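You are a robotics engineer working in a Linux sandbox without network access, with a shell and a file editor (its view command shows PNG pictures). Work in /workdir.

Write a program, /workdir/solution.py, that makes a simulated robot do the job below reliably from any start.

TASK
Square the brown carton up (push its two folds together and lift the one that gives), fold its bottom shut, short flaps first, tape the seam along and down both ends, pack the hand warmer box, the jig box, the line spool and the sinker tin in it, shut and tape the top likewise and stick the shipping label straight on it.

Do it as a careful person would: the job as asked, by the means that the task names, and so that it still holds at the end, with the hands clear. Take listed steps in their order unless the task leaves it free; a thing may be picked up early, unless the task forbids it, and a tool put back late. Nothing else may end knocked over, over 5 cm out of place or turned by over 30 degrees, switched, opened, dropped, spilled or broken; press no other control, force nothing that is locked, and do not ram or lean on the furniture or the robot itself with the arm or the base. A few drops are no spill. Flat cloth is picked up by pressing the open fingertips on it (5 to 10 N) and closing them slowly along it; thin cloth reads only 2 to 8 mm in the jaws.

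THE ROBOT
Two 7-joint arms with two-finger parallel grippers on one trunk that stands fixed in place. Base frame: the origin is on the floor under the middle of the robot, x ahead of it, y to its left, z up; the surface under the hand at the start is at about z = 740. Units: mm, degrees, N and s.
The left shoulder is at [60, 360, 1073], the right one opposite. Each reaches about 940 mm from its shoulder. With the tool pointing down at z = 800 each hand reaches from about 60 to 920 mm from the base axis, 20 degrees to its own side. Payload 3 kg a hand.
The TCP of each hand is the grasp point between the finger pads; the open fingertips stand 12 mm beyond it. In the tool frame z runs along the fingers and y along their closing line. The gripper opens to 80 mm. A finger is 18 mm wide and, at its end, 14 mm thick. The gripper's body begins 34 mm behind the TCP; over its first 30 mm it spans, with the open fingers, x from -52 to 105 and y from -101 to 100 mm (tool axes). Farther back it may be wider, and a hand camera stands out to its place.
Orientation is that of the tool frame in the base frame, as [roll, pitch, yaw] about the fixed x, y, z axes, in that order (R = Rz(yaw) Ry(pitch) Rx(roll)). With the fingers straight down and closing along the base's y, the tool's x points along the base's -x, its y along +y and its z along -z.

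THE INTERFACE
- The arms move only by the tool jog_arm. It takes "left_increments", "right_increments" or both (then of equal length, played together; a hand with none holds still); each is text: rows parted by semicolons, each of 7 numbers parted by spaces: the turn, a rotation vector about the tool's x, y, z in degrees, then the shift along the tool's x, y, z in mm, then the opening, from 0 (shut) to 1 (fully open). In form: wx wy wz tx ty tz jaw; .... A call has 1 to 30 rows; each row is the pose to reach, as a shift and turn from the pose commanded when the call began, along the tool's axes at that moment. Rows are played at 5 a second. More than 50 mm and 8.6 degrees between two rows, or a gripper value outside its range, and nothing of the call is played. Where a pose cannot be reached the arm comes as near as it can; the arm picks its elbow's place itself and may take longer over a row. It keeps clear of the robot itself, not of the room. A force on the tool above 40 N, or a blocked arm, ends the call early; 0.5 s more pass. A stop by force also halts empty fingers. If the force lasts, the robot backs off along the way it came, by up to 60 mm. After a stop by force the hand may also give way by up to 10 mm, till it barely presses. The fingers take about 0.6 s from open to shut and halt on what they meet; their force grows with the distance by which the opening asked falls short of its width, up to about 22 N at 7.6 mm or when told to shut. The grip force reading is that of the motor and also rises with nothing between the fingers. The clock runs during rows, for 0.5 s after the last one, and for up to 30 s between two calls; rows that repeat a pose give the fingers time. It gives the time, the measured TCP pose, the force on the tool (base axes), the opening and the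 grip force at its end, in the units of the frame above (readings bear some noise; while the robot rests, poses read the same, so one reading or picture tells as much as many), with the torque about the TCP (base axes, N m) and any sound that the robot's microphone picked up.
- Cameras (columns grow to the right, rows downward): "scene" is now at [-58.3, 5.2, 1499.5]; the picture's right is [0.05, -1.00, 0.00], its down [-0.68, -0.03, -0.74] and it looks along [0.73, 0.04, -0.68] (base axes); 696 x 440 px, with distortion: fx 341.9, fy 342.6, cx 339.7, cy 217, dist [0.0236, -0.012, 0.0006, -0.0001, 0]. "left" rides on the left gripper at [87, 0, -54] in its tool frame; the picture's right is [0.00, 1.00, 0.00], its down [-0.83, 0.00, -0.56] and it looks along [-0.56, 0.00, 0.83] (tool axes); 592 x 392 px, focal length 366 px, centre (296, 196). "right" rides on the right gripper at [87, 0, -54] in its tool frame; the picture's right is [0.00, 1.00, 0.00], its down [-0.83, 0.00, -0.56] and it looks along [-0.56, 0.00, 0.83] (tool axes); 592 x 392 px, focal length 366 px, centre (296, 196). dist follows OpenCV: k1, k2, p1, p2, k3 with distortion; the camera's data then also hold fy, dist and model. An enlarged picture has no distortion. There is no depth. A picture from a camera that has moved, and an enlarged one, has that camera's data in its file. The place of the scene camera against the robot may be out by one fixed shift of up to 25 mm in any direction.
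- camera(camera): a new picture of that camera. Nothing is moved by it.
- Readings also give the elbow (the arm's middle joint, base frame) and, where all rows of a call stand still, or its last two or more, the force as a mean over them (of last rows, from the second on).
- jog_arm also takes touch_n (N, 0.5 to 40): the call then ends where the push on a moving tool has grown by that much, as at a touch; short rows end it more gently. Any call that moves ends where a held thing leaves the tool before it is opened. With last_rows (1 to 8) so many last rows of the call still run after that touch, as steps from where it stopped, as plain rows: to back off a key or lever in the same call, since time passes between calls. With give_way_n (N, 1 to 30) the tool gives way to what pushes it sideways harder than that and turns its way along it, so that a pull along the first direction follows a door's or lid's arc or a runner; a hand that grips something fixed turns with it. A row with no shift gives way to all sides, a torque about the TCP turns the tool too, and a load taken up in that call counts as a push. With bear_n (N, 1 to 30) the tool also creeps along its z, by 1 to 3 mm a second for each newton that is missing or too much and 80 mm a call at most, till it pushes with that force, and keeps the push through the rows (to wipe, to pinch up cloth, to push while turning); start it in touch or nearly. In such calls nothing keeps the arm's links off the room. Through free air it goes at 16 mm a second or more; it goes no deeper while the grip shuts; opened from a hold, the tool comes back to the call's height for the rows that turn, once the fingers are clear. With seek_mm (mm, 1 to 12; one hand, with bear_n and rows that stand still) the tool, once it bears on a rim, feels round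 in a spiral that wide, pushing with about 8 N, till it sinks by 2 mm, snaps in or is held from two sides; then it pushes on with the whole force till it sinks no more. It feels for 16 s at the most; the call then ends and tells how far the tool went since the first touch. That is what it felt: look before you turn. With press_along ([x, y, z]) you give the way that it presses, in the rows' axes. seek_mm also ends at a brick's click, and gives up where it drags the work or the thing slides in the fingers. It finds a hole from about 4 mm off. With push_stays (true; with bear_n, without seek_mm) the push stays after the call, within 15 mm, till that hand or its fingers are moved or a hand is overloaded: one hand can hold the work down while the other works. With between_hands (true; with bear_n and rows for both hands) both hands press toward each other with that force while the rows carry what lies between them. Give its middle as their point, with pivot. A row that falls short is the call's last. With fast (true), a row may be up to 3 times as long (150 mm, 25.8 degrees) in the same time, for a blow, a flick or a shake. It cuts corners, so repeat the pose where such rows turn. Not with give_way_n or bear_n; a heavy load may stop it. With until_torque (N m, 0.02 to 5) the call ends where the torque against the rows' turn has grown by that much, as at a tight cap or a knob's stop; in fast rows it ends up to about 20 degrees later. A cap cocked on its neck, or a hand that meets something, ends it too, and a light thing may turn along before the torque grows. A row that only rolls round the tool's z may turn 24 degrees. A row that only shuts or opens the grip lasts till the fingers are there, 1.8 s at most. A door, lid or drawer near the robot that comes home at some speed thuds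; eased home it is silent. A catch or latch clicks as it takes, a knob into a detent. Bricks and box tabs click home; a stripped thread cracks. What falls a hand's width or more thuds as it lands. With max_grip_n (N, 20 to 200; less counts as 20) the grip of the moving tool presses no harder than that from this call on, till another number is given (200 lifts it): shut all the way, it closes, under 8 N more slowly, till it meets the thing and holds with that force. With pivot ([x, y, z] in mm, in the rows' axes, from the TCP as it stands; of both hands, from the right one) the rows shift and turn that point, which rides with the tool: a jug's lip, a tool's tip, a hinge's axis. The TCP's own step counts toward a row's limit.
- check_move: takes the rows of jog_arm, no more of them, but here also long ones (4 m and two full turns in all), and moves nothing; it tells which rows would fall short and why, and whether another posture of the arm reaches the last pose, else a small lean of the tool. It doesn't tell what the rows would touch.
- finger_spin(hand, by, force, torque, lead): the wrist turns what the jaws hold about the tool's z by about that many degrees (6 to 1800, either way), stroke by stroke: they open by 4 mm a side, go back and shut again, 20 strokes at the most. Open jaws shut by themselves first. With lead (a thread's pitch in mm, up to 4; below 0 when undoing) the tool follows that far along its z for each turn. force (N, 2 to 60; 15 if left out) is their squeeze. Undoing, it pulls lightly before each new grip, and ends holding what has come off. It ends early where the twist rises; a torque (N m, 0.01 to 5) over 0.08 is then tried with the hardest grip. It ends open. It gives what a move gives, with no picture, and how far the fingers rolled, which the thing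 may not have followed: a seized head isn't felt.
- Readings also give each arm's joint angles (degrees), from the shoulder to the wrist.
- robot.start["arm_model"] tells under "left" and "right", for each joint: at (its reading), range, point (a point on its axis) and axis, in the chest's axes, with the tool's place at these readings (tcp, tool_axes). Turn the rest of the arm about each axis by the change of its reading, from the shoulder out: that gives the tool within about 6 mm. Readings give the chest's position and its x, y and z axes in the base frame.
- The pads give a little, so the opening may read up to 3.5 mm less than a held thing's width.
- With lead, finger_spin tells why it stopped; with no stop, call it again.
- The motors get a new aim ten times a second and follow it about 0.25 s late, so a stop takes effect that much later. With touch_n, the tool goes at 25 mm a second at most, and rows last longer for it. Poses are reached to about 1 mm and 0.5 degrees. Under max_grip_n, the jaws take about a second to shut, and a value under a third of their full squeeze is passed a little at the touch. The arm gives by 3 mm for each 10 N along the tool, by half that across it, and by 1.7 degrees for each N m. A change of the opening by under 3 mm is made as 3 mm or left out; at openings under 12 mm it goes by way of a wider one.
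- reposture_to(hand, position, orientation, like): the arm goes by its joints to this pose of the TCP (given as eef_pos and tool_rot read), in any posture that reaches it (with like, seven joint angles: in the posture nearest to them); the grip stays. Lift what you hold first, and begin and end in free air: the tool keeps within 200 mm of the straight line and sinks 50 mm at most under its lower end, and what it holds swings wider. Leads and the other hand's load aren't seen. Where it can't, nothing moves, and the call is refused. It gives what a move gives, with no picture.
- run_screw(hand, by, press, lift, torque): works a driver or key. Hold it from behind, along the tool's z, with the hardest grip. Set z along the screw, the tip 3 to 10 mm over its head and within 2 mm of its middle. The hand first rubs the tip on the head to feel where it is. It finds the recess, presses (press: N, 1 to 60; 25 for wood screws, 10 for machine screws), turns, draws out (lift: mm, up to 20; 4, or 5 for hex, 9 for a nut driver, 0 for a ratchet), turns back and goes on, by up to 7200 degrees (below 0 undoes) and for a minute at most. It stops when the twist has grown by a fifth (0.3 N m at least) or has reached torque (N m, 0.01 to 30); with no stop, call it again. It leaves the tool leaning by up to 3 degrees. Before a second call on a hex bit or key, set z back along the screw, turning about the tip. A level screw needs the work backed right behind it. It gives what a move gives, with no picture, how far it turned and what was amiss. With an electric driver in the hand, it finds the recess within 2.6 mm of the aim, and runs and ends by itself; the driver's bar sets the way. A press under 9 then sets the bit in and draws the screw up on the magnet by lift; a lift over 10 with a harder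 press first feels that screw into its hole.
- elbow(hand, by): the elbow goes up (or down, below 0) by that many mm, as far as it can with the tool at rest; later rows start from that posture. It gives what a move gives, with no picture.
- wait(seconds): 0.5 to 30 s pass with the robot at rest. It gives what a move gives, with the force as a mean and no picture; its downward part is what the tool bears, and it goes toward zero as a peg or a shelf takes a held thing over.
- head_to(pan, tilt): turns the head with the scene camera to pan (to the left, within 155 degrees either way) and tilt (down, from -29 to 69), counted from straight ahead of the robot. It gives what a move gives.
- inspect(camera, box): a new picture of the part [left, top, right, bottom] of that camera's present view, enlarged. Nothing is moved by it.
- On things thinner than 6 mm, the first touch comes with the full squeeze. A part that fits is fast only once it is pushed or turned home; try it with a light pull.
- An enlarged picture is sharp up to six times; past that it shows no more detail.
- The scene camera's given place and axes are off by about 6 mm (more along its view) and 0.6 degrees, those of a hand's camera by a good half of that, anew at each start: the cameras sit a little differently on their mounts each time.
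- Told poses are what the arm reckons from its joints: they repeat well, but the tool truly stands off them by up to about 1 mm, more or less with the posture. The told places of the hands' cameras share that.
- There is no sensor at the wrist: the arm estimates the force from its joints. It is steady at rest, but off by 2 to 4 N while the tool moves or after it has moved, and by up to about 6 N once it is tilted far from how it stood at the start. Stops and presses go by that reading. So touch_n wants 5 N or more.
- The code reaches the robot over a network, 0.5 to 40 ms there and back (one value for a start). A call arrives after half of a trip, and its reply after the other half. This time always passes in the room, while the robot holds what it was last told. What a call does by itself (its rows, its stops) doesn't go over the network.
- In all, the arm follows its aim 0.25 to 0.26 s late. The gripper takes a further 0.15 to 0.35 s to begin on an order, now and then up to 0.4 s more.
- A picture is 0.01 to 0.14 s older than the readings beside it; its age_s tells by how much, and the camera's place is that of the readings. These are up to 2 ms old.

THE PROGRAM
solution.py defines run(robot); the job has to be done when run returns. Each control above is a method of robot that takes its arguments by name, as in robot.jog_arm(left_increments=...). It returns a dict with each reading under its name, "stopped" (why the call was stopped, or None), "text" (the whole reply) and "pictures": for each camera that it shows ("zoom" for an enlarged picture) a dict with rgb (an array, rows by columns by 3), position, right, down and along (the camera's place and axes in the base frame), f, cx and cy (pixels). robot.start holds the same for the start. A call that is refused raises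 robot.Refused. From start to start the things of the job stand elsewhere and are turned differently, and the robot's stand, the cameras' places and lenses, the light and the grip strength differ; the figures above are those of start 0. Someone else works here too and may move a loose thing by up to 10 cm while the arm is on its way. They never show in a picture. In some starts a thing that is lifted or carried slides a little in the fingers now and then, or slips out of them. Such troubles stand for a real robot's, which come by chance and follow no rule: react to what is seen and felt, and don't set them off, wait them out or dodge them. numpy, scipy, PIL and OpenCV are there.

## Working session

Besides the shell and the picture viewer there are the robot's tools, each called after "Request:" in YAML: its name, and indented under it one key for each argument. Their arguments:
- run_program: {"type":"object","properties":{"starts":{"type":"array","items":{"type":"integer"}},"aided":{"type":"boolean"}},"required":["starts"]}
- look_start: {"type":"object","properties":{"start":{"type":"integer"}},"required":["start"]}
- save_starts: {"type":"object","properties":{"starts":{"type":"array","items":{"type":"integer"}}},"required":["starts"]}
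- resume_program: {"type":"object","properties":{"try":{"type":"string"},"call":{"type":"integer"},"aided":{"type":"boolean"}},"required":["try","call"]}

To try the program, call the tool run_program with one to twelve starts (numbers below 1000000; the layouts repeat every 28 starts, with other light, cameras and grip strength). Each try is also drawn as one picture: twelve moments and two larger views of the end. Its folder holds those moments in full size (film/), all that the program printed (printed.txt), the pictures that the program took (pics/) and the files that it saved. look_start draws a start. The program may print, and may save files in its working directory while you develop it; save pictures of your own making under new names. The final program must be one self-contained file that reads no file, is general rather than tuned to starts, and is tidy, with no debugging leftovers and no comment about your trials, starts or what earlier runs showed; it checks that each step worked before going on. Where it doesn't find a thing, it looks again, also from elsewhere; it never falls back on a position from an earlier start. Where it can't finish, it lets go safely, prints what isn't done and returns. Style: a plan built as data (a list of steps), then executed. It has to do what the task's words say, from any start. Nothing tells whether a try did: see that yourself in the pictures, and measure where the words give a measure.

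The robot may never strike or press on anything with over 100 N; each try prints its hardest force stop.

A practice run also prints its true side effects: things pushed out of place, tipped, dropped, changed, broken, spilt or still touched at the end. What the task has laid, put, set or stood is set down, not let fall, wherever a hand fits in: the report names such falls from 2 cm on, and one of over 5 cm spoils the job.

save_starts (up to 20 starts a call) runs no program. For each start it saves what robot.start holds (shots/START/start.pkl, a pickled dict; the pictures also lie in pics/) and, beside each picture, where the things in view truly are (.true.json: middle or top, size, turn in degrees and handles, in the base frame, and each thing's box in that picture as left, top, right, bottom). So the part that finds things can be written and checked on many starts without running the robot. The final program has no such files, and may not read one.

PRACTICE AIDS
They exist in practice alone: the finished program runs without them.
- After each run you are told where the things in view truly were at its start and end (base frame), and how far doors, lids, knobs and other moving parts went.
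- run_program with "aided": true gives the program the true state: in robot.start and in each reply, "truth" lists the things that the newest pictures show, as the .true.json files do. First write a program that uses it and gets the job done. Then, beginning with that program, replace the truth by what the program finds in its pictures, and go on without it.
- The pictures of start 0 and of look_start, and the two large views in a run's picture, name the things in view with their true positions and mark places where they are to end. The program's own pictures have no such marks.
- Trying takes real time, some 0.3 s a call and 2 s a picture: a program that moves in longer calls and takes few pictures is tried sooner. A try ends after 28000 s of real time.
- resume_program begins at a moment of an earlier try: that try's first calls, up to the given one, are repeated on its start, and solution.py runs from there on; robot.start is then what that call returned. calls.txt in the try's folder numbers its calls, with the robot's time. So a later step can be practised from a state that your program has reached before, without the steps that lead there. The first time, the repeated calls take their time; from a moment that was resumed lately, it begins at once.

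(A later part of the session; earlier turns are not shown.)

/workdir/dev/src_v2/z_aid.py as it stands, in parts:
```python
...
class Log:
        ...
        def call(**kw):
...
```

```bash
cd /workdir && sed -n 484,556p src/b_things.py; sed -n 751,925p src/e_work.py; cat src/f_run.py; awk '{print}' runs/107_start141/calls.txt | cut -c1-200 | sed -n '555,640p'
```

```text
    pose = packing_pose(carton, item)
    return [dict(left=[pose.raised(150)]), dict(left=[pose.raised(40)], step=20), dict(left=[pose], step=3, touch=7)]


def label_pose(tip, ahead, tilt, side, jaw):
    """The hand with one finger over and one under the label's end; side tells where its camera is."""
    R = frame(ahead * cosd(tilt) - Z * sind(tilt), x=np.cross(Z, ahead) * side)
    return Pose(tip - R[:, 2] * 12, R, jaw)


def peel_script(label, hand, side):
    """Pinches the end of the label that stands out of the feeder and peels it off upward."""
    near = label_pose(label.at(15 - LABEL_LENGTH / 2, 0, 4), label.along, 44, side, 0.52)
    pinch = zip((0, 0, 1, 5, 10, 14, 18, 22, 25, 26, 26), (0.35,) * 4 + (0.3, 0.2, 0.1, 0, 0, 0, 0))
    shut = near.opened(0.0)
    return [{hand: [near.backed(60).raised(50)]}, {hand: [near.backed(20), near], "touch": 12},
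            {hand: [near.raised(up).opened(jaw) for up, jaw in pinch]},
            {hand: [shut.moved(label.along * 10 + Z * 60)], "step": 5},
            {hand: [shut.moved(label.along * -20 + Z * 200)], "step": 10}]


def held_label(along, aside, turn, droop=0.0):
    """The label's middle and axes in the hand's frame; its z goes toward the free end."""
    R = rot(X, droop) @ rot(Y, turn)
    return Pose(vec(aside, 0, 12) + R[:, 2] * (LABEL_FREE - LABEL_LENGTH / 2 + along), R)


def label_laid(carton, side, hold, slope):
    """The hand with the label's free end on the carton and the label at a slope."""
    end = carton.at(-LABEL_LENGTH / 2, LABEL_OFFSET, 53)
    tip = end + (carton.along * cosd(slope) + Z * sind(slope)) * LABEL_FREE
    p, R, _ = label_pose(tip, -carton.along, 38, side, 0.0)
    held = held_label(*hold)
    return Pose(p + R @ (held_label(0, 0, 0).p - held.R.T @ held.p), R @ held.R.T, 0.0)


def dab(carton, along, up, jaw):
    R = frame(carton.along * sind(20) - Z * cosd(20), x=-carton.along)
    return top_press(carton, along, LABEL_OFFSET, R, jaw, up)


def facing(carton, hand):
    """The carton, with its long axis toward the side of a hand."""
    return carton._replace(yaw=carton.yaw + 180 * (hand == "right"))


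def lay_script(carton, hand, side, hold=(0, 0, 0)):
    """Sets the label's free end down, lowers the rest, and holds it there while the fingers let go."""
    carton, helper = facing(carton, hand), other(hand)
    high, low = (label_laid(carton, side, hold, slope) for slope in (47, 20))
    return [{hand: [high.raised(60)], helper: [dab(carton, -110, 110, 0.45)]},
            {hand: [high.raised(6)], "step": 10}, {hand: [high.raised(-2)], "step": 2},
            {hand: [label_laid(carton, side, hold, slope) for slope in np.linspace(44, 20, 9)]},
            {helper: [dab(carton, -42, 25, 0.45)], "step": 25}, {helper: [dab(carton, -42, -3, 0.45)], "step": 3},
            {hand: [low.opened(0.3)] * 4}, {hand: [low.opened(0.3).moved(carton.along * 40)], "step": 4},
            {hand: [low.opened(0.3).moved(carton.along * 140 + Z * 120)]}]


def dab_script(carton, hand):
    """The other hand presses the label on, place by place; wiping would drag the carton along."""
    carton = facing(carton, hand)
    ways = [[dab(carton, -42, 14, 0.45)]]
    for jaw, places in ((0.45, (-25, -8, 9, 26, 42, 52)), (0.0, (52, 35, 18, 0, -18, -35, -52)), (0.45, (-52,))):
        ways.append([dab(carton, places[0], 14, jaw)] * 4)
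        ways.append([dab(carton, along, up, jaw) for along in places for up in (11, 5, 2, -0.5, -3, -3, -3, 11)])
    return [{other(hand): way} for way in ways + [[dab(carton, -60, 120, 0.45)]]]
    # ---- the label

    def label_place(self):
        """Where the carton is to stand for its label, which hand takes that, and on which side its camera goes."""
        def assess(option):
            spot, hold = option
            peel, lay = peel_script(self.spots[LABEL], *hold), lay_script(spot, *hold) + dab_script(spot, hold[0])
            spare = 0 if spot is self.carton else 10
            if (gap_to(sweep(peel), [carton_box(spot, 3)]) > 10 + spare and self.on_table(spot.p) > 90 + spare
                    and gap_to(sweep(lay), self.fixtures()) > spare):
                margin = min(reach[hold], self.margin(lay))
                return margin + 4 if margin < 0 or not spare else min(margin, self.slide_leans(spot)[0])

        reach = {hold: self.margin(peel_script(self.spots[LABEL], *hold)) for hold in itertools.product(HANDS, (1, -1))}
        spots = [Spot(self.carton.p + heading(yaw) * shift, yaw)
                 for shift in range(-260, 201, 20) for yaw in (135, 120, 110, 100, 90, 80, 70)]
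        spots.sort(key=lambda spot: math.dist(spot.p, self.carton.p) + 1.5 * abs(spot.yaw - self.carton.yaw))
        options = itertools.product([self.carton] + spots, [hold for hold in reach if reach[hold] > 2])
        option = self.first_fit(options, assess, 5, 60)[1]
        if not option:
            raise NoRoom("there is no room to take the label")
        return option

    def see_label(self):
        """How the label has shifted and turned in the fingers, to the other hand's camera."""
        holder = self.label_hold[0]
        hand = self.mover.measured(holder)
        sheet = [block((-LABEL_WIDTH / 2, 0, -LABEL_LENGTH / 2), (LABEL_WIDTH / 2, 0, LABEL_LENGTH / 2))]

        def model(values):
            held = held_label(*values)
            return set_at(sheet, hand.p + hand.R @ held.p, hand.R @ held.R)
        view = self.eyes.zoom(other(holder), hand.p + hand.R[:, 2] * 60, 130)
        found = fit([view], Looks(("white",), ("table", "card", "amber", "dark")), model,
                    [(0, 0, 0, 0)], (4, 3, 3, 4), 0.7, (3, 1, 1, 10))
        if DEV: print('label',found.values.round(1),round(found.seen,2),round(found.wrong,2),end=' ')
        if found.seen < 0.2:
            self.held[holder] = self.mover.load[holder] = None
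            raise Trouble("the label isn't in the fingers")
        sure = found.wrong < 0.1 and (np.abs(found.values) < (25, 20, 20, 35)).all()
        return found.values[:3] * (np.abs(found.values[:3]) > (5, 3, 2)) * sure

    def take_label(self):
        if LABEL in self.held.values():
            return
        if LABEL not in self.spots:
            self.find(LABEL)
        for _ in range(5):
            label = self.spots[LABEL]
            spot, self.label_hold = self.label_place()
            hand = self.label_hold[0]
            if spot is not self.carton:
                self.slide(spot)
                continue
            self.mover.grip(**{hand: 1.0})
            views = [self.look_from(hand, label.p, label.yaw, 260)]
            if not self.locate(LABEL, views):
                self.find(FEEDER)
                self.find(LABEL)
            elif math.dist(label.p, self.spots[LABEL].p) < 10:
                break
        else:
            raise Trouble("the way to the label doesn't come clear")
        self.mover.perform(peel_script(self.spots[LABEL], *self.label_hold))
        self.forget(LABEL)
        self.held[hand], self.mover.load[hand] = LABEL, rod((0, 0, 20), (0, 0, 90), 40)

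    def stick_label(self):
        if not self.label_laid:
            self.take_label()
        mover, hand = self.mover, self.label_hold[0]
        if self.label_laid:
            self.rework(lambda carton: [{other(hand): [dab(facing(carton, hand), -42, 110, 0.45)]},
                                        *dab_script(carton, hand)])
        else:
            self.ready(lambda carton: lay_script(carton, *self.label_hold))
            script = lay_script(self.carton, *self.label_hold, self.see_label())
            mover.move(**script[0], step=10)
            self.label_laid, self.held[hand], mover.load[hand] = True, None, None
            mover.perform(script[1:] + dab_script(self.carton, hand), True)
        views = self.see_carton()
        meant = Spot(facing(self.carton, hand).at(0, LABEL_OFFSET), self.carton.yaw)
        kind = KINDS[LABEL]._replace(looks=Looks(("white",), ("card", "amber", "table")), z=self.carton.p[2] + 53)
        stuck = fit_kind(views, kind, [meant])
        if DEV: print('stuck',stuck and ((stuck.p-meant.p)[:2].round(1),round(stuck.yaw-meant.yaw,1)),end=' ')
        if not stuck or abs(stuck.yaw - meant.yaw) > 5 or math.dist(stuck.p[:2], meant.p[:2]) > 40:
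            self.label_laid = not self.locate(LABEL, self.eyes.look(self.spots[FEEDER].p, 130))
            raise Trouble("the label doesn't lie flat and straight on the carton")

    # ---- after trouble

    def clear_hands(self):
        """Lets go of the carton and lifts the hands off the work, the one with the tape gun first."""
        mover = self.mover
        for hand in HANDS:
            if self.held[hand] and not self.holds(hand):
                self.forget(self.held[hand])
                self.held[hand] = mover.load[hand] = None
        for hand in HANDS[::-1]:
            if not self.held[hand] and mover.aim[hand].jaw < 0.3:
                mover.grip(**{hand: 0.5})
            pose = mover.aim[hand]
            if clearances(*mover.body(hand), mover.boxes()).min() < 30:
                with contextlib.suppress(Trouble, mover.robot.Refused):
                    mover.move(**{hand: [pose.backed(15).raised(15), pose.backed(30).raised(130)]}, step=20)

    def recover(self):
        self.clear_hands()
        if self.carton and self.site:
            self.see_carton()
            self.glance()
            for name in {*ITEMS, GUN} & {*self.held.values()}:
                self.put_down(name)
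            for name in {*ITEMS, GUN} - {*self.spots, *self.packed}:
                if name in ITEMS and self.form.z == UPRIGHT and self.is_inside(name):
                    self.packed.add(name)
                else:
                    self.find(name)

    def carry_out(self, title, action, *arguments):
        """Does one step of the plan, trying again after trouble; False if it can't be done."""
        self.slack = 0.0
        for attempt in range(ATTEMPTS):
            try:
                self.mover.variety = 2.0 * max(attempt - 1, 0)
                if attempt:
                    self.recover()
                action(self, *arguments)
                return True
            except (Trouble, self.mover.robot.Refused) as trouble:
                print("%s: %s" % (title, trouble))
                if DEV: print('   at #%d'%self.mover.robot.n); self.mover.robot.say('TROUBLE',trouble)
                self.slack += 4 * isinstance(trouble, NoRoom)
        return False

    def give_up(self):
        """Puts back what the hands hold, and takes them out of the way."""
        self.clear_hands()
        for name in {*self.held.values()} & {*self.taken_from}:
            with contextlib.suppress(Trouble, self.mover.robot.Refused):
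                self.put(name, self.taken_from[name])
        self.withdraw()

    def withdraw(self):
        with contextlib.suppress(Trouble, self.mover.robot.Refused):
            self.mover.park(*HANDS)


PLAN = [
    ("find the things", Job.survey),
    ("choose a place to work", Job.choose_site),
    ("square the carton up", Job.square_up),
    ("stand it bottom up", Job.stand, INVERTED),
    ("fold the short bottom flaps", Job.fold, False),
    ("fold the long bottom flaps", Job.fold, True),
    ("tape the bottom", Job.tape),
    ("lay it on its side", Job.lay_down),
    ("stand it upright", Job.stand, UPRIGHT),
    ("bend the short top flaps apart", Job.spread, False),
    ("bend the long top flaps apart", Job.spread, True),
    *[("pack the " + name, Job.pack, name) for name in ITEMS],
    ("fold the short top flaps", Job.fold, False),
    ("fold the long top flaps", Job.fold, True),
    ("tape the top", Job.tape),
    ("stick the label on", Job.stick_label),
    ("put the tape gun back", Job.return_gun)]


def run(robot):
    job = Job(robot)
    for number, step in enumerate(PLAN):
        if not job.carry_out(*step):
            job.give_up()
            print("Not done: " + "; ".join(title for title, *_ in PLAN[number:]))
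            return
    job.withdraw()
    print("The carton is packed, taped and labelled.")
555 964.2 s reposture_to
556 965.4 s reposture_to
557 965.4 s inspect
558 965.5 s inspect
559 965.5 s inspect
560 967.1 s jog_arm
561 968.2 s jog_arm
562 970.0 s jog_arm
563 975.7 s jog_arm
564 977.1 s jog_arm
565 978.3 s jog_arm
566 980.0 s reposture_to
567 981.8 s reposture_to
568 983.4 s reposture_to
569 985.0 s reposture_to
570 985.0 s inspect
571 985.0 s inspect
572 985.0 s inspect
573 987.8 s jog_arm
574 989.6 s reposture_to
575 991.3 s reposture_to
576 993.1 s reposture_to
577 993.1 s camera
578 995.0 s jog_arm
579 996.3 s reposture_to
580 997.6 s reposture_to
581 1002.2 s jog_arm
582 1005.1 s jog_arm
583 1007.2 s jog_arm
584 1010.8 s jog_arm
585 1012.6 s jog_arm
586 1014.1 s reposture_to
587 1016.0 s reposture_to
588 1017.4 s reposture_to
589 1018.7 s reposture_to
590 1020.3 s reposture_to
591 1021.7 s reposture_to
592 1021.7 s inspect
593 1021.8 s inspect
594 1021.8 s inspect
595 1022.1 s inspect
596 1023.8 s jog_arm
597 1026.8 s reposture_to
598 1028.9 s reposture_to
599 1030.3 s reposture_to
600 1031.8 s reposture_to
601 1031.8 s inspect
602 1031.8 s inspect
603 1031.8 s inspect
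604 1032.5 s inspect
605 1032.6 s inspect
606 1032.7 s inspect
607 1034.4 s reposture_to
608 1036.2 s reposture_to
609 1036.2 s camera
610 1037.6 s reposture_to
611 1039.0 s reposture_to
612 1039.0 s camera
613 1039.2 s inspect
614 1039.2 s camera
615 1039.2 s camera
616 1039.3 s inspect
617 1040.7 s reposture_to
618 1042.2 s reposture_to
619 1042.2 s camera
620 1043.6 s reposture_to
621 1045.0 s reposture_to
622 1045.0 s camera
623 1045.2 s inspect
624 1047.2 s reposture_to
625 1049.8 s reposture_to
626 1049.8 s camera
627 1049.8 s inspect
628 1049.9 s inspect
629 1052.4 s reposture_to
630 1054.2 s reposture_to
631 1054.3 s camera
632 1054.3 s inspect
633 1056.0 s reposture_to
634 1058.2 s reposture_to
635 1058.2 s camera
636 1060.0 s reposture_to
637 1061.7 s reposture_to
638 1061.7 s camera
639 1061.9 s inspect
640 1064.3 s reposture_to
```

```bash
cd /workdir && ls runs/107_start141/pics | grep png | sort -n | awk -F_ '$1>=0' | sed -n '1,3p;150,215p' | tr '\n' ' '; grep -c -E "inspect|camera" runs/107_start141/calls.txt; awk '$1<=606' runs/107_start141/calls.txt | grep -c -E "inspect|camera"; head -5 runs/107_start141/calls.txt
```

```text
000_left.png 000_right.png 000_scene.png 659_zoom.png 662_right.png 665_right.png 666_zoom.png 667_left.png 668_right.png 669_zoom.png 672_right.png 675_right.png 676_zoom.png 679_left.png 680_zoom.png 681_zoom.png 684_left.png 685_zoom.png 688_left.png 691_left.png 692_zoom.png 695_left.png 700_left.png 703_left.png 704_zoom.png 706_right.png 708_right.png 709_zoom.png 711_right.png 714_right.png 716_left.png 717_zoom.png 720_right.png 723_right.png 724_zoom.png 727_left.png 730_left.png 732_right.png 733_zoom.png 735_right.png 737_right.png 738_zoom.png 740_right.png 742_right.png 745_right.png 746_zoom.png 749_right.png 753_right.png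 754_zoom.png 757_left.png 760_left.png 764_right.png 765_zoom.png 768_right.png 770_right.png 771_zoom.png 773_right.png 775_right.png 778_right.png 779_zoom.png 782_right.png 786_right.png 787_zoom.png 790_right.png 793_right.png 799_zoom.png 800_zoom.png 801_zoom.png 802_zoom.png 610
147
1 2.1 s reposture_to
2 4.1 s reposture_to
3 5.8 s reposture_to
4 7.6 s reposture_to
5 8.7 s head_to
```

```bash
cd /workdir && python - <<'E'
from PIL import Image, ImageDraw
d='runs/107_start141/pics/'
fs=['570_zoom','577_left','592_zoom','593_zoom','594_zoom','595_zoom','601_zoom','602_zoom','603_zoom']
import glob
W=Image.new('RGB',(1500,1050))
for n,f in enumerate(fs):
    g=glob.glob(d+f.split('_')[0]+'_*.png')
    if not g: print('no',f); continue
    i=Image.open(g[0]).convert('RGB'); i.thumbnail((500,350)); ImageDraw.Draw(i).text((4,4),g[0].split('/')[-1],fill='yellow')
    W.paste(i,(500*(n%3),350*(n//3)))
W.save('pics/m.png')
E
```

```text
no 570_zoom
no 577_left
no 592_zoom
no 594_zoom
no 595_zoom
no 601_zoom
no 602_zoom
```

View /workdir/pics/m.png

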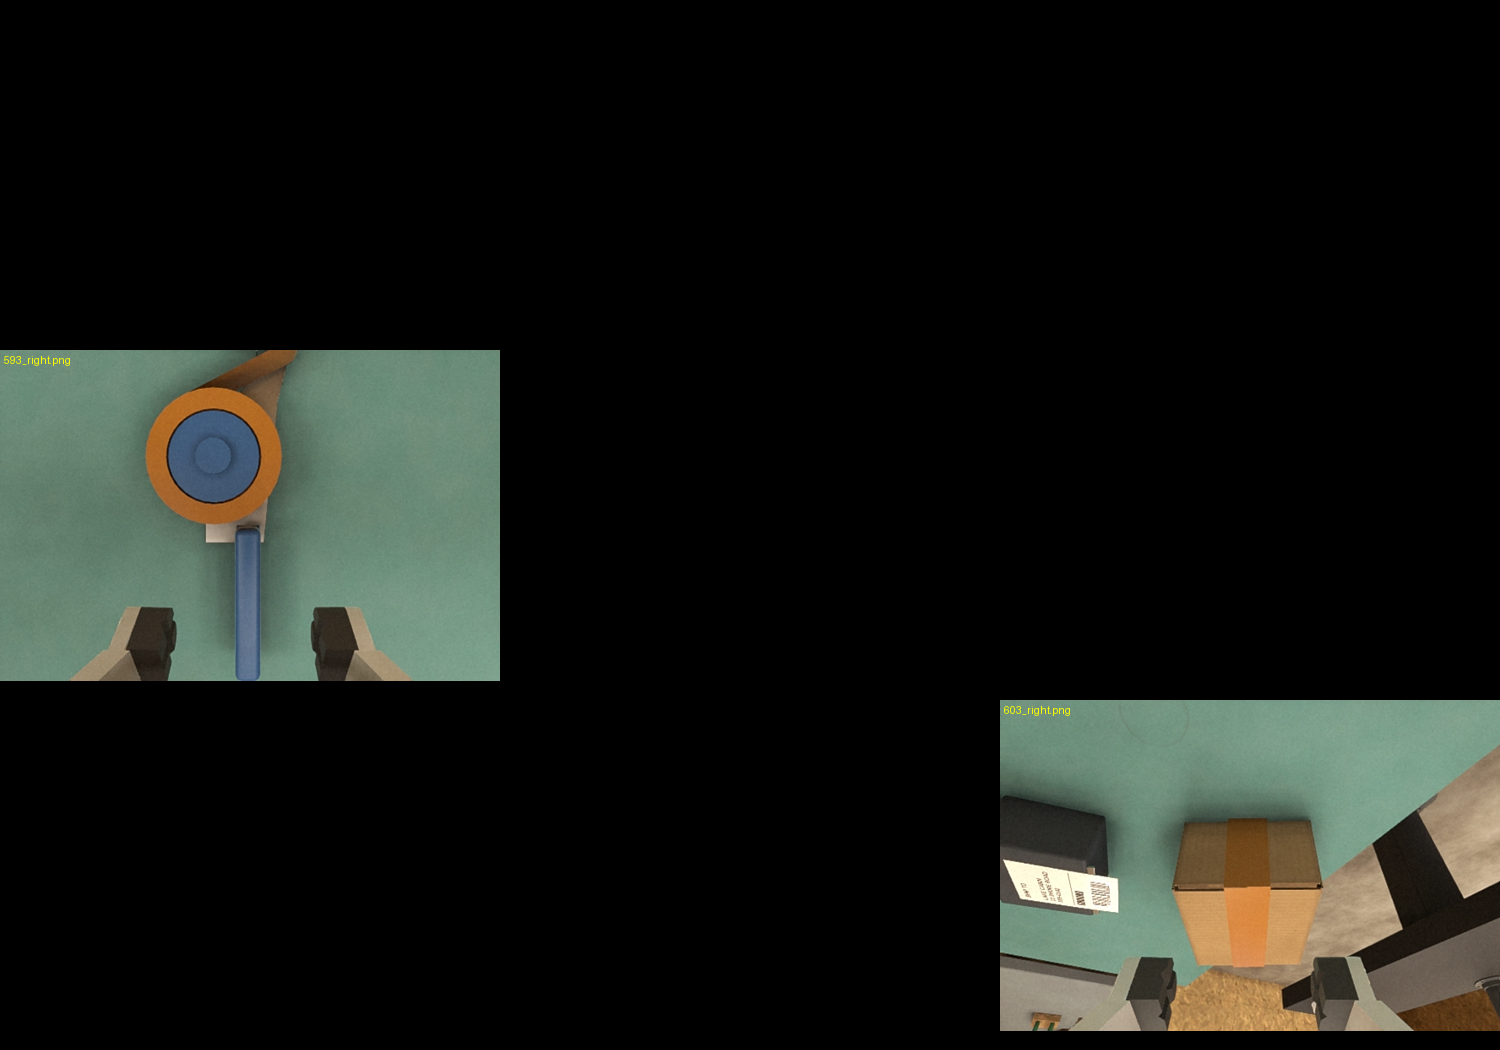

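```bash
cd /workdir && cat > dev/pf.py <<'E'
import sys,glob,re
from PIL import Image, ImageDraw
# pf.py rundir call... : pictures of a final-build try at those calls (calls.txt)
d=glob.glob('/workdir/runs/%s*'%sys.argv[1])[0]
calls=[int(l.split()[0]) for l in open(d+'/calls.txt') if re.search('inspect|camera',l)]
fs=sorted(glob.glob(d+'/pics/*.png'),key=lambda f:int(f.split('/')[-1].split('_')[0]))
want=[int(a) for a in sys.argv[2:]]
W=Image.new('RGB',(1500,350*((len(want)+2)//3)))
for n,c in enumerate(want):
    k=min(range(len(calls)),key=lambda k:abs(calls[k]-c)); f=fs[k-len(calls)]
    i=Image.open(f).convert('RGB'); i.thumbnail((500,350)); ImageDraw.Draw(i).text((4,4),'%d %s'%(calls[k],f.split('/')[-1]),fill='yellow')
    W.paste(i,(500*(n%3),350*(n//3)))
W.save('/workdir/pics/m.png')
E
python dev/pf.py 107_start141 570 577 592 593 594 595 601 602 603
```

```text
(no output)
```

View /workdir/pics/m.png

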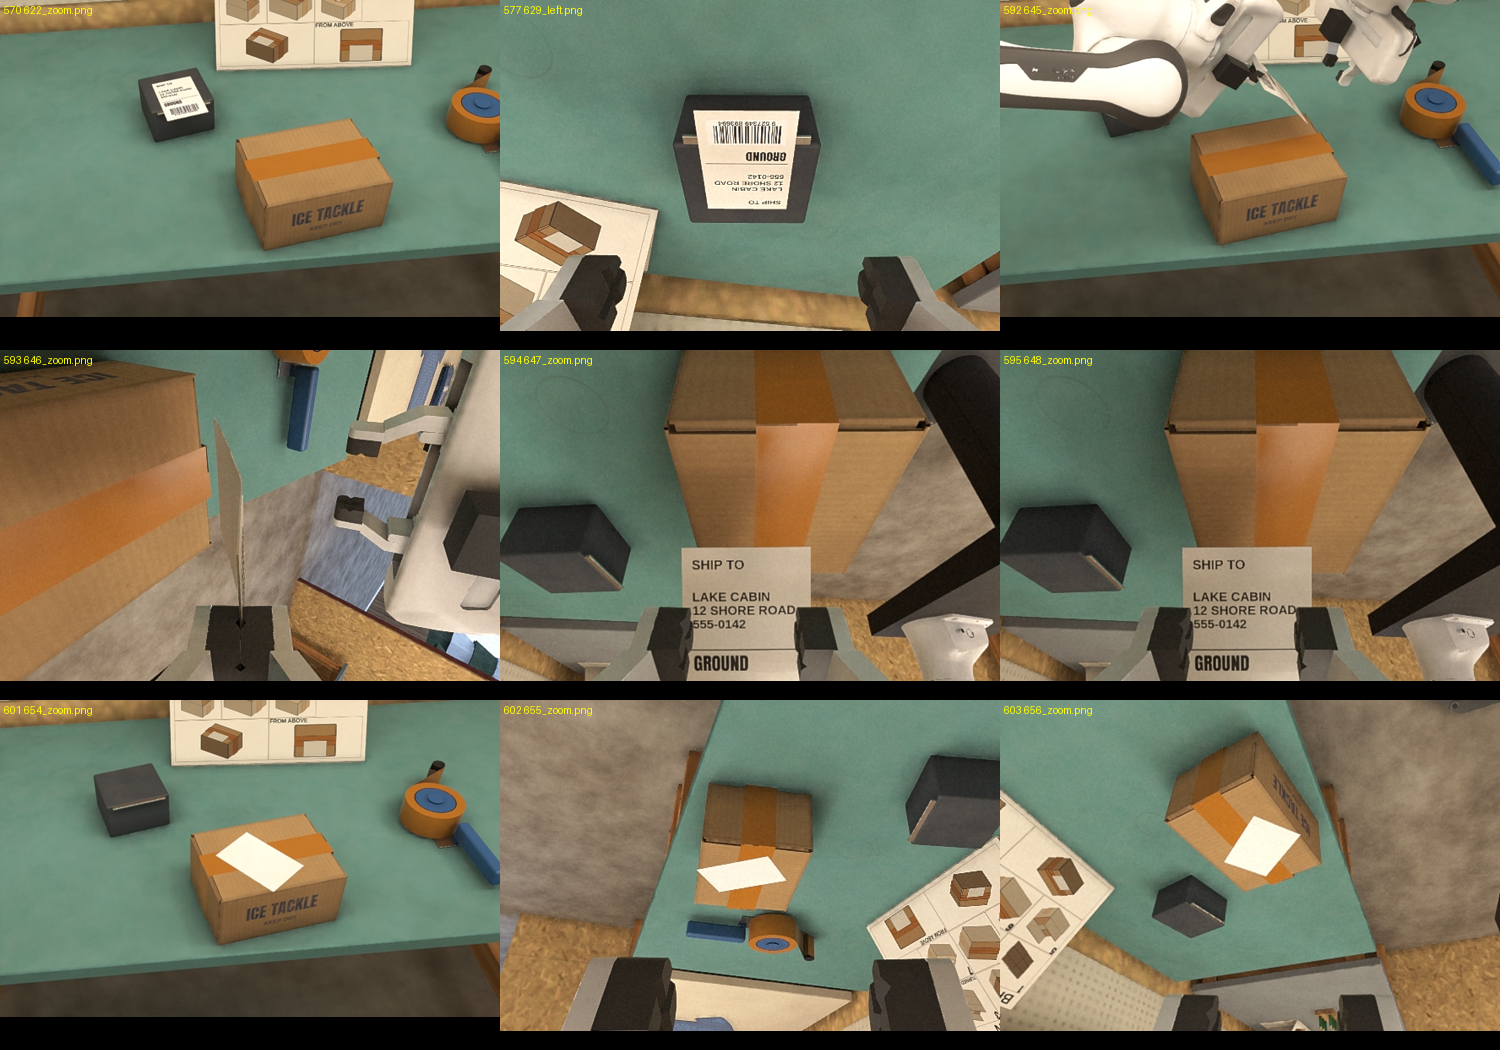

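```bash
cd /workdir && sed -n 1,300p src/c_seeing.py
```

```text
# ---------------------------------------------------------------- seeing

# Ranges of hue, saturation and value, once the picture is tinted so that the table has its colour.
TABLE_COLOUR = vec(98, 135, 124)
COLOURS = {
    "table": ((149, 178), (0.18, 0.42), (0.14, 0.85)),
    "card": ((25, 41), (0.30, 0.64), (0.14, 1.0)),
    "amber": ((27, 40), (0.64, 1.0), (0.2, 1.0)),
    "orange": ((13, 31), (0.6, 1.0), (0.25, 9.0)),
    "red": ((-20, 12), (0.33, 1.0), (0.2, 9.0)),
    "yellow": ((42, 64), (0.45, 1.0), (0.25, 9.0)),
    "green": ((95, 143), (0.2, 1.0), (0.12, 9.0)),
    "blue": ((200, 235), (0.38, 1.0), (0.15, 1.0)),
    "white": ((-60, 300), (0.0, 0.24), (0.68, 9.0)),
    "dark": ((-60, 300), (0.0, 0.17), (0.0, 0.33))}


class View:
    """A picture sorted into colours, with the place of its camera."""

    def __init__(self, camera, picture, tint):
        self.camera, self.f = camera, picture["f"]
        self.centre = vec(picture["cx"], picture["cy"])
        self.told = Pose(vec(*picture["position"]),
                         np.column_stack([picture[axis] for axis in ("right", "down", "along")]))
        self.correct(np.zeros(6))
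        rgb = cv2.GaussianBlur(np.float32(picture["rgb"]) / 255, (0, 0), 0.8)
        self.rgb, self.size = rgb, vec(rgb.shape[1], rgb.shape[0])
        hue, saturation, value = cv2.split(cv2.cvtColor(rgb, cv2.COLOR_RGB2HSV))
        teal = (hue > 135) & (hue < 200) & (saturation > 0.17) & (saturation < 0.45) & (value > 0.25)
        if tint is None or teal.mean() > 0.2:
            tint = TABLE_COLOUR / 255 / np.median(rgb[teal], 0) if teal.any() else np.ones(3)
        self.tint = tint
        self.hsv = cv2.cvtColor(rgb * np.float32(tint), cv2.COLOR_RGB2HSV)
        self.hsv[..., 0] = (self.hsv[..., 0] + 60) % 360 - 60

    def correct(self, error):
        """Takes the camera to be shifted and turned so from where it is told to be."""
        self.p = self.told.p + self.told.R @ error[:3]
        self.R = self.told.R @ Rotation.from_rotvec(error[3:], degrees=True).as_matrix()

    def hide(self, centres, radii):
        """Blanks out what balls cover."""
        depths = self.depth(centres)
        for pixel, depth, radius in zip(self.project(centres), depths, radii):
            if depth > radius + 15:
                cv2.circle(self.hsv, tuple(np.int32(pixel).tolist()), int(self.f * (radius + 2) / depth),
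                           (0, -1, -1), -1)

    def mask(self, *colours):
        return np.any([cv2.inRange(self.hsv, *np.float32(COLOURS[colour]).T.copy()) > 0
                       for colour in colours], 0)

    def depth(self, points):
        return (points - self.p) @ self.R[:, 2]

    def project(self, points):
        local = (points - self.p) @ self.R
        return self.centre + self.f * local[..., :2] / np.maximum(local[..., 2:], 5)

    def shows(self, point, border=0):
        pixel = self.project(point)
        return self.depth(point) > 30 and (pixel > border).all() and (pixel < self.size - border).all()

    def saturation(self, points):
        columns, rows = np.clip(self.project(np.array(points)), 0, self.size - 1).astype(int).T
        return np.median(self.hsv[rows, columns, 1])

    def on_level(self, pixels, z):
        """Where the rays of pixels meet a level plane."""
        rays = ((pixels - self.centre) / self.f) @ self.R[:, :2].T + self.R[:, 2]
        return self.p + rays * (z - self.p[2]) / np.minimum(rays[..., 2:], -1e-3)

    def blobs(self, colours, z, least):
        """Middles, on a level, of the patches of these colours, the largest first."""
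        _, _, stats, middles = cv2.connectedComponentsWithStats(np.uint8(self.mask(*colours)))
        points = self.on_level(middles[1:] + 0.5, z)
        areas = stats[1:, cv2.CC_STAT_AREA] * (self.depth(points) / self.f) ** 2
        return [points[k] for k in np.argsort(-areas) if areas[k] > least]


def drift(first, second):
    """By how many pixels the gun's blue hub and amber roll have shifted in the view of the hand that holds it."""
    before, after = (np.tanh(6 * (view.rgb[..., 0] - view.rgb[..., 2]) / (view.rgb.sum(-1) + 0.12))
                     for view in (first, second))
    likeness = cv2.matchTemplate(after[:265, 75:385], before[45:220, 120:340], cv2.TM_CCOEFF_NORMED)
    _, best, _, place = cv2.minMaxLoc(likeness)
    return math.dist(place, (45, 45)) if best > 0.9 else math.inf


class Looks(NamedTuple):
    """The colours of a thing, and those that can only be beside it."""
    own: tuple
    beside: tuple = ("table",)


class Canvas:
    """The part of a view round some points, on which outlines are drawn and scored."""

    def __init__(self, view, looks, points, border, grain):
        self.view = view
        pixel = max(view.depth(points.mean(0)), 30) / view.f
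        pixels = view.project(points)
        self.low = np.clip(pixels.min(0) - border / pixel, 0, view.size - 2).astype(int)
        high = np.clip(pixels.max(0) + border / pixel, self.low + 2, view.size).astype(int)
        size = np.maximum(np.round((high - self.low) * min(1, pixel / grain)), 2).astype(int)
        self.scale = size / (high - self.low)
        self.area = pixel ** 2 / self.scale.prod()
        self.own, self.beside = (
            cv2.resize(np.float32(view.mask(*colours)[self.low[1]:high[1], self.low[0]:high[0]]),
                       tuple(size.tolist()), interpolation=cv2.INTER_AREA) for colours in looks)
        self.weights = cv2.GaussianBlur(self.own - self.beside, (0, 0), 1.0).ravel() * self.area / 255

    def draw(self, solids):
        pixels = (self.view.project(np.concatenate(solids)) - self.low) * self.scale - 0.5
        pixels = np.int32(np.clip(pixels, -2000, 2000) * 16)
        cover, first = np.zeros(self.own.shape, np.uint8), 0
        for solid in solids:
            cv2.fillConvexPoly(cover, cv2.convexHull(pixels[first:first + len(solid)]), 255, cv2.LINE_AA, 4)
            first += len(solid)
        return cover

    def tally(self, solids):
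        """Areas: in all, of the own colours and of the wrong ones within the outline."""
        inside = cv2.erode(self.draw(solids), np.ones((5, 5), np.uint8)) > 200
        return vec(inside.sum(), self.own[inside].sum(), self.beside[inside].sum()) * self.area


class Fit(NamedTuple):
    """Values of a model; the shares of its outline that show its own colours and wrong ones."""
    values: np.ndarray
    score: float
    seen: float
    wrong: float


def fit(views, looks, model, starts, steps, grain, stiffness=0.0):
    """The values for which the outline of model(values), a list of convex solids, fits the views best.

    The search goes from coarse to fine; stiffness draws each value toward that of the first start."""
    steps, prior = vec(*steps), vec(*starts[0])
    starts = [vec(*start) for start in starts]
    for coarseness, keep in ((3.0, 4), (1.0, 1)):
        points = np.concatenate([solid for start in starts for solid in model(start)])
        canvases = [Canvas(view, looks, points, 30 * coarseness, grain * coarseness) for view in views]

        def loss(values):
            solids = model(values)
            return (np.sum(stiffness * ((values - prior) / steps) ** 2)
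                    - sum(canvas.weights @ canvas.draw(solids).ravel() for canvas in canvases))

        def descend(start, reach):
            simplex = np.vstack([np.zeros(len(steps)), np.eye(len(steps))]) * reach
            found = minimize(lambda shift: loss(start + shift * steps), simplex[0], method="Nelder-Mead",
                             options=dict(initial_simplex=simplex, xatol=0.02 * coarseness, fatol=math.inf))
            return start + found.x * steps

        starts = [descend(descend(start, coarseness), -coarseness / 2)
                  for start in sorted(starts, key=loss)[:keep]]
        starts = [min(starts, key=loss)]
    area, own, wrong = sum(canvas.tally(model(starts[0])) for canvas in canvases)
    return Fit(starts[0], -loss(starts[0]), own / max(area, 1), wrong / max(area, 1))


def block(low, high):
    return np.array(list(itertools.product(*zip(low, high))), float)


def drum(x, y, radius, low, high):
    ring = [(x + radius * cosd(angle), y + radius * sind(angle)) for angle in range(0, 360, 15)]
    return np.array([(*point, z) for point in ring for z in (low, high)])


def set_at(solids, p, R):
    return [p + solid @ R.T for solid in solids]


def yawed(angle):
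    return np.array([[cosd(angle), -sind(angle), 0], [sind(angle), cosd(angle), 0], [0, 0, 1]])


def item_solids(item):
    half = vec(item.length, item.width, item.height) / 2
    return [drum(0, 0, half[0], -half[2], half[2]) if item.round else block(-half, half)]


def slab(ends, reach, normal):
    """A piece of card: its inner face goes by reach from the edge between ends."""
    face = np.vstack([ends, ends + reach])
    return np.vstack([face, face + normal * 3.5])


def carton_solids(upper, lower, corner=90.0):
    """Walls and flaps of the standing carton; flap angles go far, left, near, right, inward from upright."""
    slant = vec(150 * cosd(corner), -150 * sind(corner), 0)
    edges = [X * along + slant * side / 2 for along, side in ((100, 1), (-100, 1), (-100, -1), (100, -1))]
    solids = []
    for k, (start, end) in enumerate([(0, 1), (3, 0), (2, 3), (1, 2)]):
        ends = np.array([edges[start], edges[end]])
        out = heading(bearing(ends[1] - ends[0]) + 90)
        crease = (SHORT_CREASE if k % 2 else LONG_CREASE) * Z
        solids.append(slab(ends - LONG_CREASE * Z, 2 * LONG_CREASE * Z, out))
        for sign, angle in ((1, upper[k]), (-1, lower[k])):
            solids.append(slab(ends + crease * sign, (Z * sign * cosd(angle) - out * sind(angle)) * FLAP,
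                               Z * sign * sind(angle) + out * cosd(angle)))
    return solids


def carton_model(z, values):
    """The carton at x, y, yaw, with the angle of its corners and of its four upper flaps."""
    x, y, yaw, corner, *upper = values
    solids = carton_solids(upper, [90 * (z == UPRIGHT)] * 4, corner)
    if z != LYING:
        return set_at(solids, vec(x, y, z), yawed(yaw))
    middle = vec(x, y, TABLE + 3.5 + 75 * sind(corner)) - heading(yaw) * 75 * cosd(corner)
    return set_at(solids, middle, yawed(yaw) @ vec((1, 0, 0), (0, 0, -1), (0, 1, 0)))


class Kind(NamedTuple):
    """A rigid thing as the cameras see it: its middle's height, the middles of its colours, how it rests."""
    solids: list
    looks: Looks
    z: float
    turns: range = range(1)
    patches: np.ndarray = np.zeros((1, 3))
    rest: np.ndarray = np.eye(3)

    @property
    def on_edge(self):
        return abs(self.rest[2, 2]) < 0.5

    def tipped(self, rest, height):
        return Kind(set_at(self.solids, 0, rest), self.looks, TABLE + height, range(0, 360, 20),
                    self.patches @ rest.T, rest)

    def guesses(self, *points):
        """The places that it may have if its colour shows at one of the points."""
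        return [Spot(point - yawed(yaw) @ patch, yaw)
                for point in points for patch in self.patches for yaw in self.turns]


GUN, FEEDER, LABEL, LEAFLET = "tape gun", "label feeder", "shipping label", "leaflet"
CARD = Looks(("card",))
KINDS = {
    GUN: Kind([block((-153, -28.5, -16), (-24, -8, 11)), drum(36, 8.7, 36, 22, 23)],
              Looks(("blue",), ("table", "amber")), TABLE + 29, range(0, 360, 20), vec((36, 8.7, 23))),
    FEEDER: Kind([block((-53, -55, -37.5), (53, 55, 36.5))], Looks(("dark",)), TABLE + 37.5, range(0, 90, 20)),
    LABEL: Kind([block((-LABEL_LENGTH / 2, -LABEL_WIDTH / 2, 0), (LABEL_LENGTH / 2, LABEL_WIDTH / 2, 0))],
                Looks(("white",), ("table", "dark")), LABEL_HEIGHT, range(0, 360, 90)),
    **{name: Kind(item_solids(item), Looks((item.colour,)), TABLE + item.height / 2,
                  range(1) if item.round else range(0, 180, 30)) for name, item in ITEMS.items()}}


def rests(name):
    """The ways in which a thing can come to rest after a fall, the usual one first."""
    kind = KINDS[name]
    if name == GUN:
        roll = drum(37, 7.5, 55, -24, 24)
        kind = kind._replace(solids=[kind.solids[0], roll[roll[:, 1] > 10]], looks=Looks(("blue", "amber", "orange")),
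                             patches=vec((37, 20, 0), (0, 0, 0), (-94, -18, 0)))
        return [kind, kind.tipped(rot(X, 90) @ rot(Z, 6.6), 46), kind.tipped(rot(X, -90) @ rot(Z, 21), 63),
                kind.tipped(rot(Y, -3) @ rot(X, 180), 28)]
    if name not in ITEMS:
        return [kind]
    item = ITEMS[name]
    return [kind, kind.tipped(rot(X, 90), item.width / 2), kind.tipped(rot(Y, 90), item.length / 2)][:3 - item.round]


def fit_rigid(views, kind, spots):
    def model(values):
        return set_at(kind.solids, vec(values[0], values[1], kind.z), yawed(values[2]))
    return fit(views, kind.looks, model, [(*spot.p[:2], spot.yaw) for spot in spots], (5, 5, 4), 1.0, (0, 0, 0.2))


def fit_kind(views, kind, spots, least=0.08):
    """The place of a rigid thing, searched from the given ones; None if too little of it shows there."""
    found = spots and views and fit_rigid(views, kind, spots)
    if not found or found.wrong > 0.07 or found.seen < least:
        return None
    return Spot(vec(*found.values[:2], kind.z), found.values[2])


def table_outline(view):
    """The table's top, a little short of its edges."""
    contours, _ = cv2.findContours(np.uint8(view.mask("table")), cv2.RETR_EXTERNAL, cv2.CHAIN_APPROX_SIMPLE)
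    pixels = cv2.convexHull(max(contours, key=cv2.contourArea))[:, 0] + 0.5
    points = view.on_level(pixels, TABLE)
    return np.float32(points[:, :2] + (14, 0))


def leaflet_box(view):
    """The leaflet's board: it leans back from the longest edge where white stands on the table."""
    rows, columns = np.nonzero(view.mask("white")[:-4] & view.mask("table")[4:])
    points = view.on_level(np.column_stack([columns, rows + 2.0]), TABLE)
    best = (0, 0, None)
    for yaw in range(-40, 41):
        ahead = points @ heading(yaw)
        for offset in np.unique(np.round(ahead / 8)) * 8:
```

```bash
cd /workdir && sed -n 20,175p src/d_job.py; cat runs/107_start141/pics/648_zoom.json
```

```text
    def __init__(self, robot):
        self.mover = Mover(robot)
        self.eyes = Eyes(self.mover)
        self.table = None
        self.spots, self.tipped = {}, {}
        self.carton, self.form, self.flaps = None, FLAT, np.zeros(4)
        self.expected, self.heading_for, self.extent = FLAT, None, None

    def on_table(self, point):
        """How far a point is from the table's edges."""
        return cv2.pointPolygonTest(self.table, (float(point[0]), float(point[1])), True)

    @staticmethod
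    def boxes(name, spot):
        if name in ITEMS:
            return item_boxes(ITEMS[name], spot)
        return {GUN: gun_boxes, FEEDER: feeder_boxes, LABEL: label_boxes}[name](spot)

    def note(self, name, spot):
        self.spots[name], boxes = spot, self.boxes(name, spot)
        if name in self.tipped:
            turn = yawed(spot.yaw) @ self.tipped[name].rest @ yawed(-spot.yaw)
            middle = spot.level(KINDS[name].z).p
            boxes = [Box(spot.p + turn @ (box.centre - middle), turn @ box.R, box.half) for box in boxes]
        self.mover.obstacles[name] = boxes

    def forget(self, name):
        for known in (self.spots, self.tipped, self.mover.obstacles):
            known.pop(name, None)

    def in_sight(self, name, point, view):
        """Whether a point is on the table, and not behind one of the things that have many colours."""
        ray = np.linspace(point, view.p, 200)
        return self.on_table(point) > 0 and all(
            box.distance(ray).all() for key in {LEAFLET, GUN, CARTON} - {name}
            for box in self.mover.obstacles.get(key, ()))

    def patches(self, name, views):
        """Places that have a thing's colour, the largest of each view first."""
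        kind = self.tipped.get(name, KINDS[name])
        return [point for view in views for point in view.blobs(kind.looks.own, kind.z + kind.patches[0, 2], 150)[:20]
                if self.in_sight(name, point, view)]

    def candidates(self, name, views):
        """Places where a thing shows: where it was, or else near a patch of its colour."""
        kind = self.tipped.get(name, KINDS[name])
        if name in self.spots:
            yield fit_kind(views, kind, [self.spots[name]], 0.15)
        if name == LABEL:
            feeder = self.spots[FEEDER]
            yield fit_kind(views, kind, [Spot(feeder.p - heading(feeder.yaw + turn) * 31, feeder.yaw + turn)
                                         for turn in kind.turns], 0.2)
            return
        for point in self.patches(name, views)[:5]:
            spot = fit_kind(views, kind, kind.guesses(point), 0.2)
            if spot and any(self.in_sight(name, spot.p, view) for view in views):
                yield spot

    def locate(self, name, views):
        """Notes where a thing is; False if the views don't show it."""
        for spot in filter(None, self.candidates(name, views)):
            if name != LABEL or math.dist(spot.p[:2], self.spots[FEEDER].p[:2]) < 50:
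                before, period = self.spots.get(name, spot).yaw, self.tipped.get(name, KINDS[name]).turns.stop
                self.note(name, spot._replace(yaw=before + wrap(spot.yaw - before, period)))
                return True
        return False

    def look_from(self, hand, target, yaw, distance, slants=(15, 30, 45)):
        """Takes a hand's camera to where it sees a point, as near to the asked way as the arm allows."""
        poses = [look_pose(target, yaw + turn, distance, slant)
                 for turn in (0, 25, -25, 50, -50, 80, -80) for slant in slants]
        margins = []
        for pose in poses:
            room = gap_to(placed(self.mover.tool_balls(hand), pose.p, pose.R), self.mover.boxes())
            margins.append(min(self.mover.choose(**{hand: [pose]})[0], room - 25))
            if margins[-1] > 10:
                break
        self.mover.begin(**{hand: [poses[int(np.argmax(margins))]]})
        return self.eyes.whole(hand)

    def outlooks(self):
        """Views of the table from the head, from the hands at its sides, and from the hands above it."""
        self.mover.park(*HANDS)
        yield [self.eyes.zoom("scene", TABLE_MIDDLE, 480)]
        yield [*map(self.eyes.whole, HANDS)]
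        for y in (200, 0, -250, -550):
            hand = HANDS[y < -100]
            for x in (760, 560):
                with contextlib.suppress(NoWay):
                    yield [self.look_from(hand, vec(x, y, TABLE), 0, 450)]

    def find(self, name):
        """Searches the table for a thing's colour, and looks closely at what has it."""
        for views in self.outlooks():
            for point in self.patches(name, views)[:2]:
                with contextlib.suppress(NoWay):
                    if self.examine(name, point):
                        return
        raise Trouble("the %s is nowhere to be seen" % name)

    def examine(self, name, point):
        """Tells from three sides whether a thing is near a point, and how it rests there."""
        views = self.eyes.look(point, 300, ["scene"])
        views += [self.look_from(HANDS[int(point[1] < -100)], point, yaw, 360, (25, 40)) for yaw in (50, -50)]
        if name == LABEL:
            return self.locate(name, views)
        points = [point] + [near for near in self.patches(name, views) if math.dist(near, point) < 170][:4]
        kinds = rests(name)
        fits = [fit_rigid(views, kind, kind.guesses(*points)) for kind in kinds]
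        best = int(np.argmax([found.score * (1 - 2 * found.wrong + 0.03 * (k == 0)) for k, found in enumerate(fits)]))
        if DEV: print('rests',*['%.0f/%.2f/%.2f'%f[1:] for f in fits],end=' ')
        if fits[best].wrong > 0.12 or fits[best].seen < 0.2:
            return False
        self.forget(name)
        if best:
            self.tipped[name] = kinds[best]
        self.note(name, Spot(vec(*fits[best].values[:2], kinds[best].z), wrap(fits[best].values[2])))
        return True

    def glance(self):
        """Notes the things that have been moved since they were last seen."""
        views = [self.eyes.zoom("scene", TABLE_MIDDLE, 480)]
        for name, spot in list(self.spots.items()):
            if self.locate(name, views) and np.linalg.norm(self.spots[name].p - spot.p) < 8:
                self.note(name, spot)

    def fit_carton(self, views, form, spots, firm=0.0):
        flaps = self.flaps if form == self.form else [form.long, form.short] * 2
        loose = form.z != LYING and form.long < 80
        stiffness = (firm, firm, firm, 5 if form.z == LYING else 200) + (15 if loose else 2000,) * 4
        return fit(views, CARD, lambda values: carton_model(form.z, values),
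                   [(*spot.p[:2], spot.yaw, form.corner, *flaps) for spot in spots],
                   (5, 5, 2, 2, 5, 5, 5, 5), 1.5, stiffness)

    def note_carton(self, form, values):
        x, y, yaw, corner, *flaps = values
        self.carton = Spot(vec(x, y, form.z), wrap(yaw - 100, 180) + 100)
        self.form, self.flaps = form._replace(corner=corner), vec(*flaps)
        self.expected = self.form
        self.block_carton(form.z, values)

    def block_carton(self, z, values):
        """Keeps the arms off the carton; between spread flaps they may come down to its rim."""
        solids = carton_model(z, values)
        self.extent = box_round(np.concatenate(solids), yawed(values[2]))
        flaps = [box_round(flap, frame(flap[2] - flap[0], x=flap[1] - flap[0])) for flap in solids[1::3]]
        walls = box_round(np.concatenate(solids[::3]), yawed(values[2]))
        self.mover.obstacles[CARTON] = [walls, *flaps] if max(values[4:]) < -20 else [self.extent]

    def expect(self, form, spot=None):
        """Tells what the next move is to make of the carton."""
        self.expected, self.heading_for = form, (spot or self.carton).level(form.z)

    def arrive(self):
        """Takes it that the move did so, till the next look."""
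        spot, form = self.heading_for, self.expected
{"position": [685.6, -407.6, 990.0], "right": [-0.9871, -0.1598, 0.0021], "down": [-0.0915, 0.5762, 0.8122], "along": [-0.131, 0.8016, -0.5834], "f": 366.3, "cx": 296.0, "cy": 196.0, "age_s": 0.041}
```

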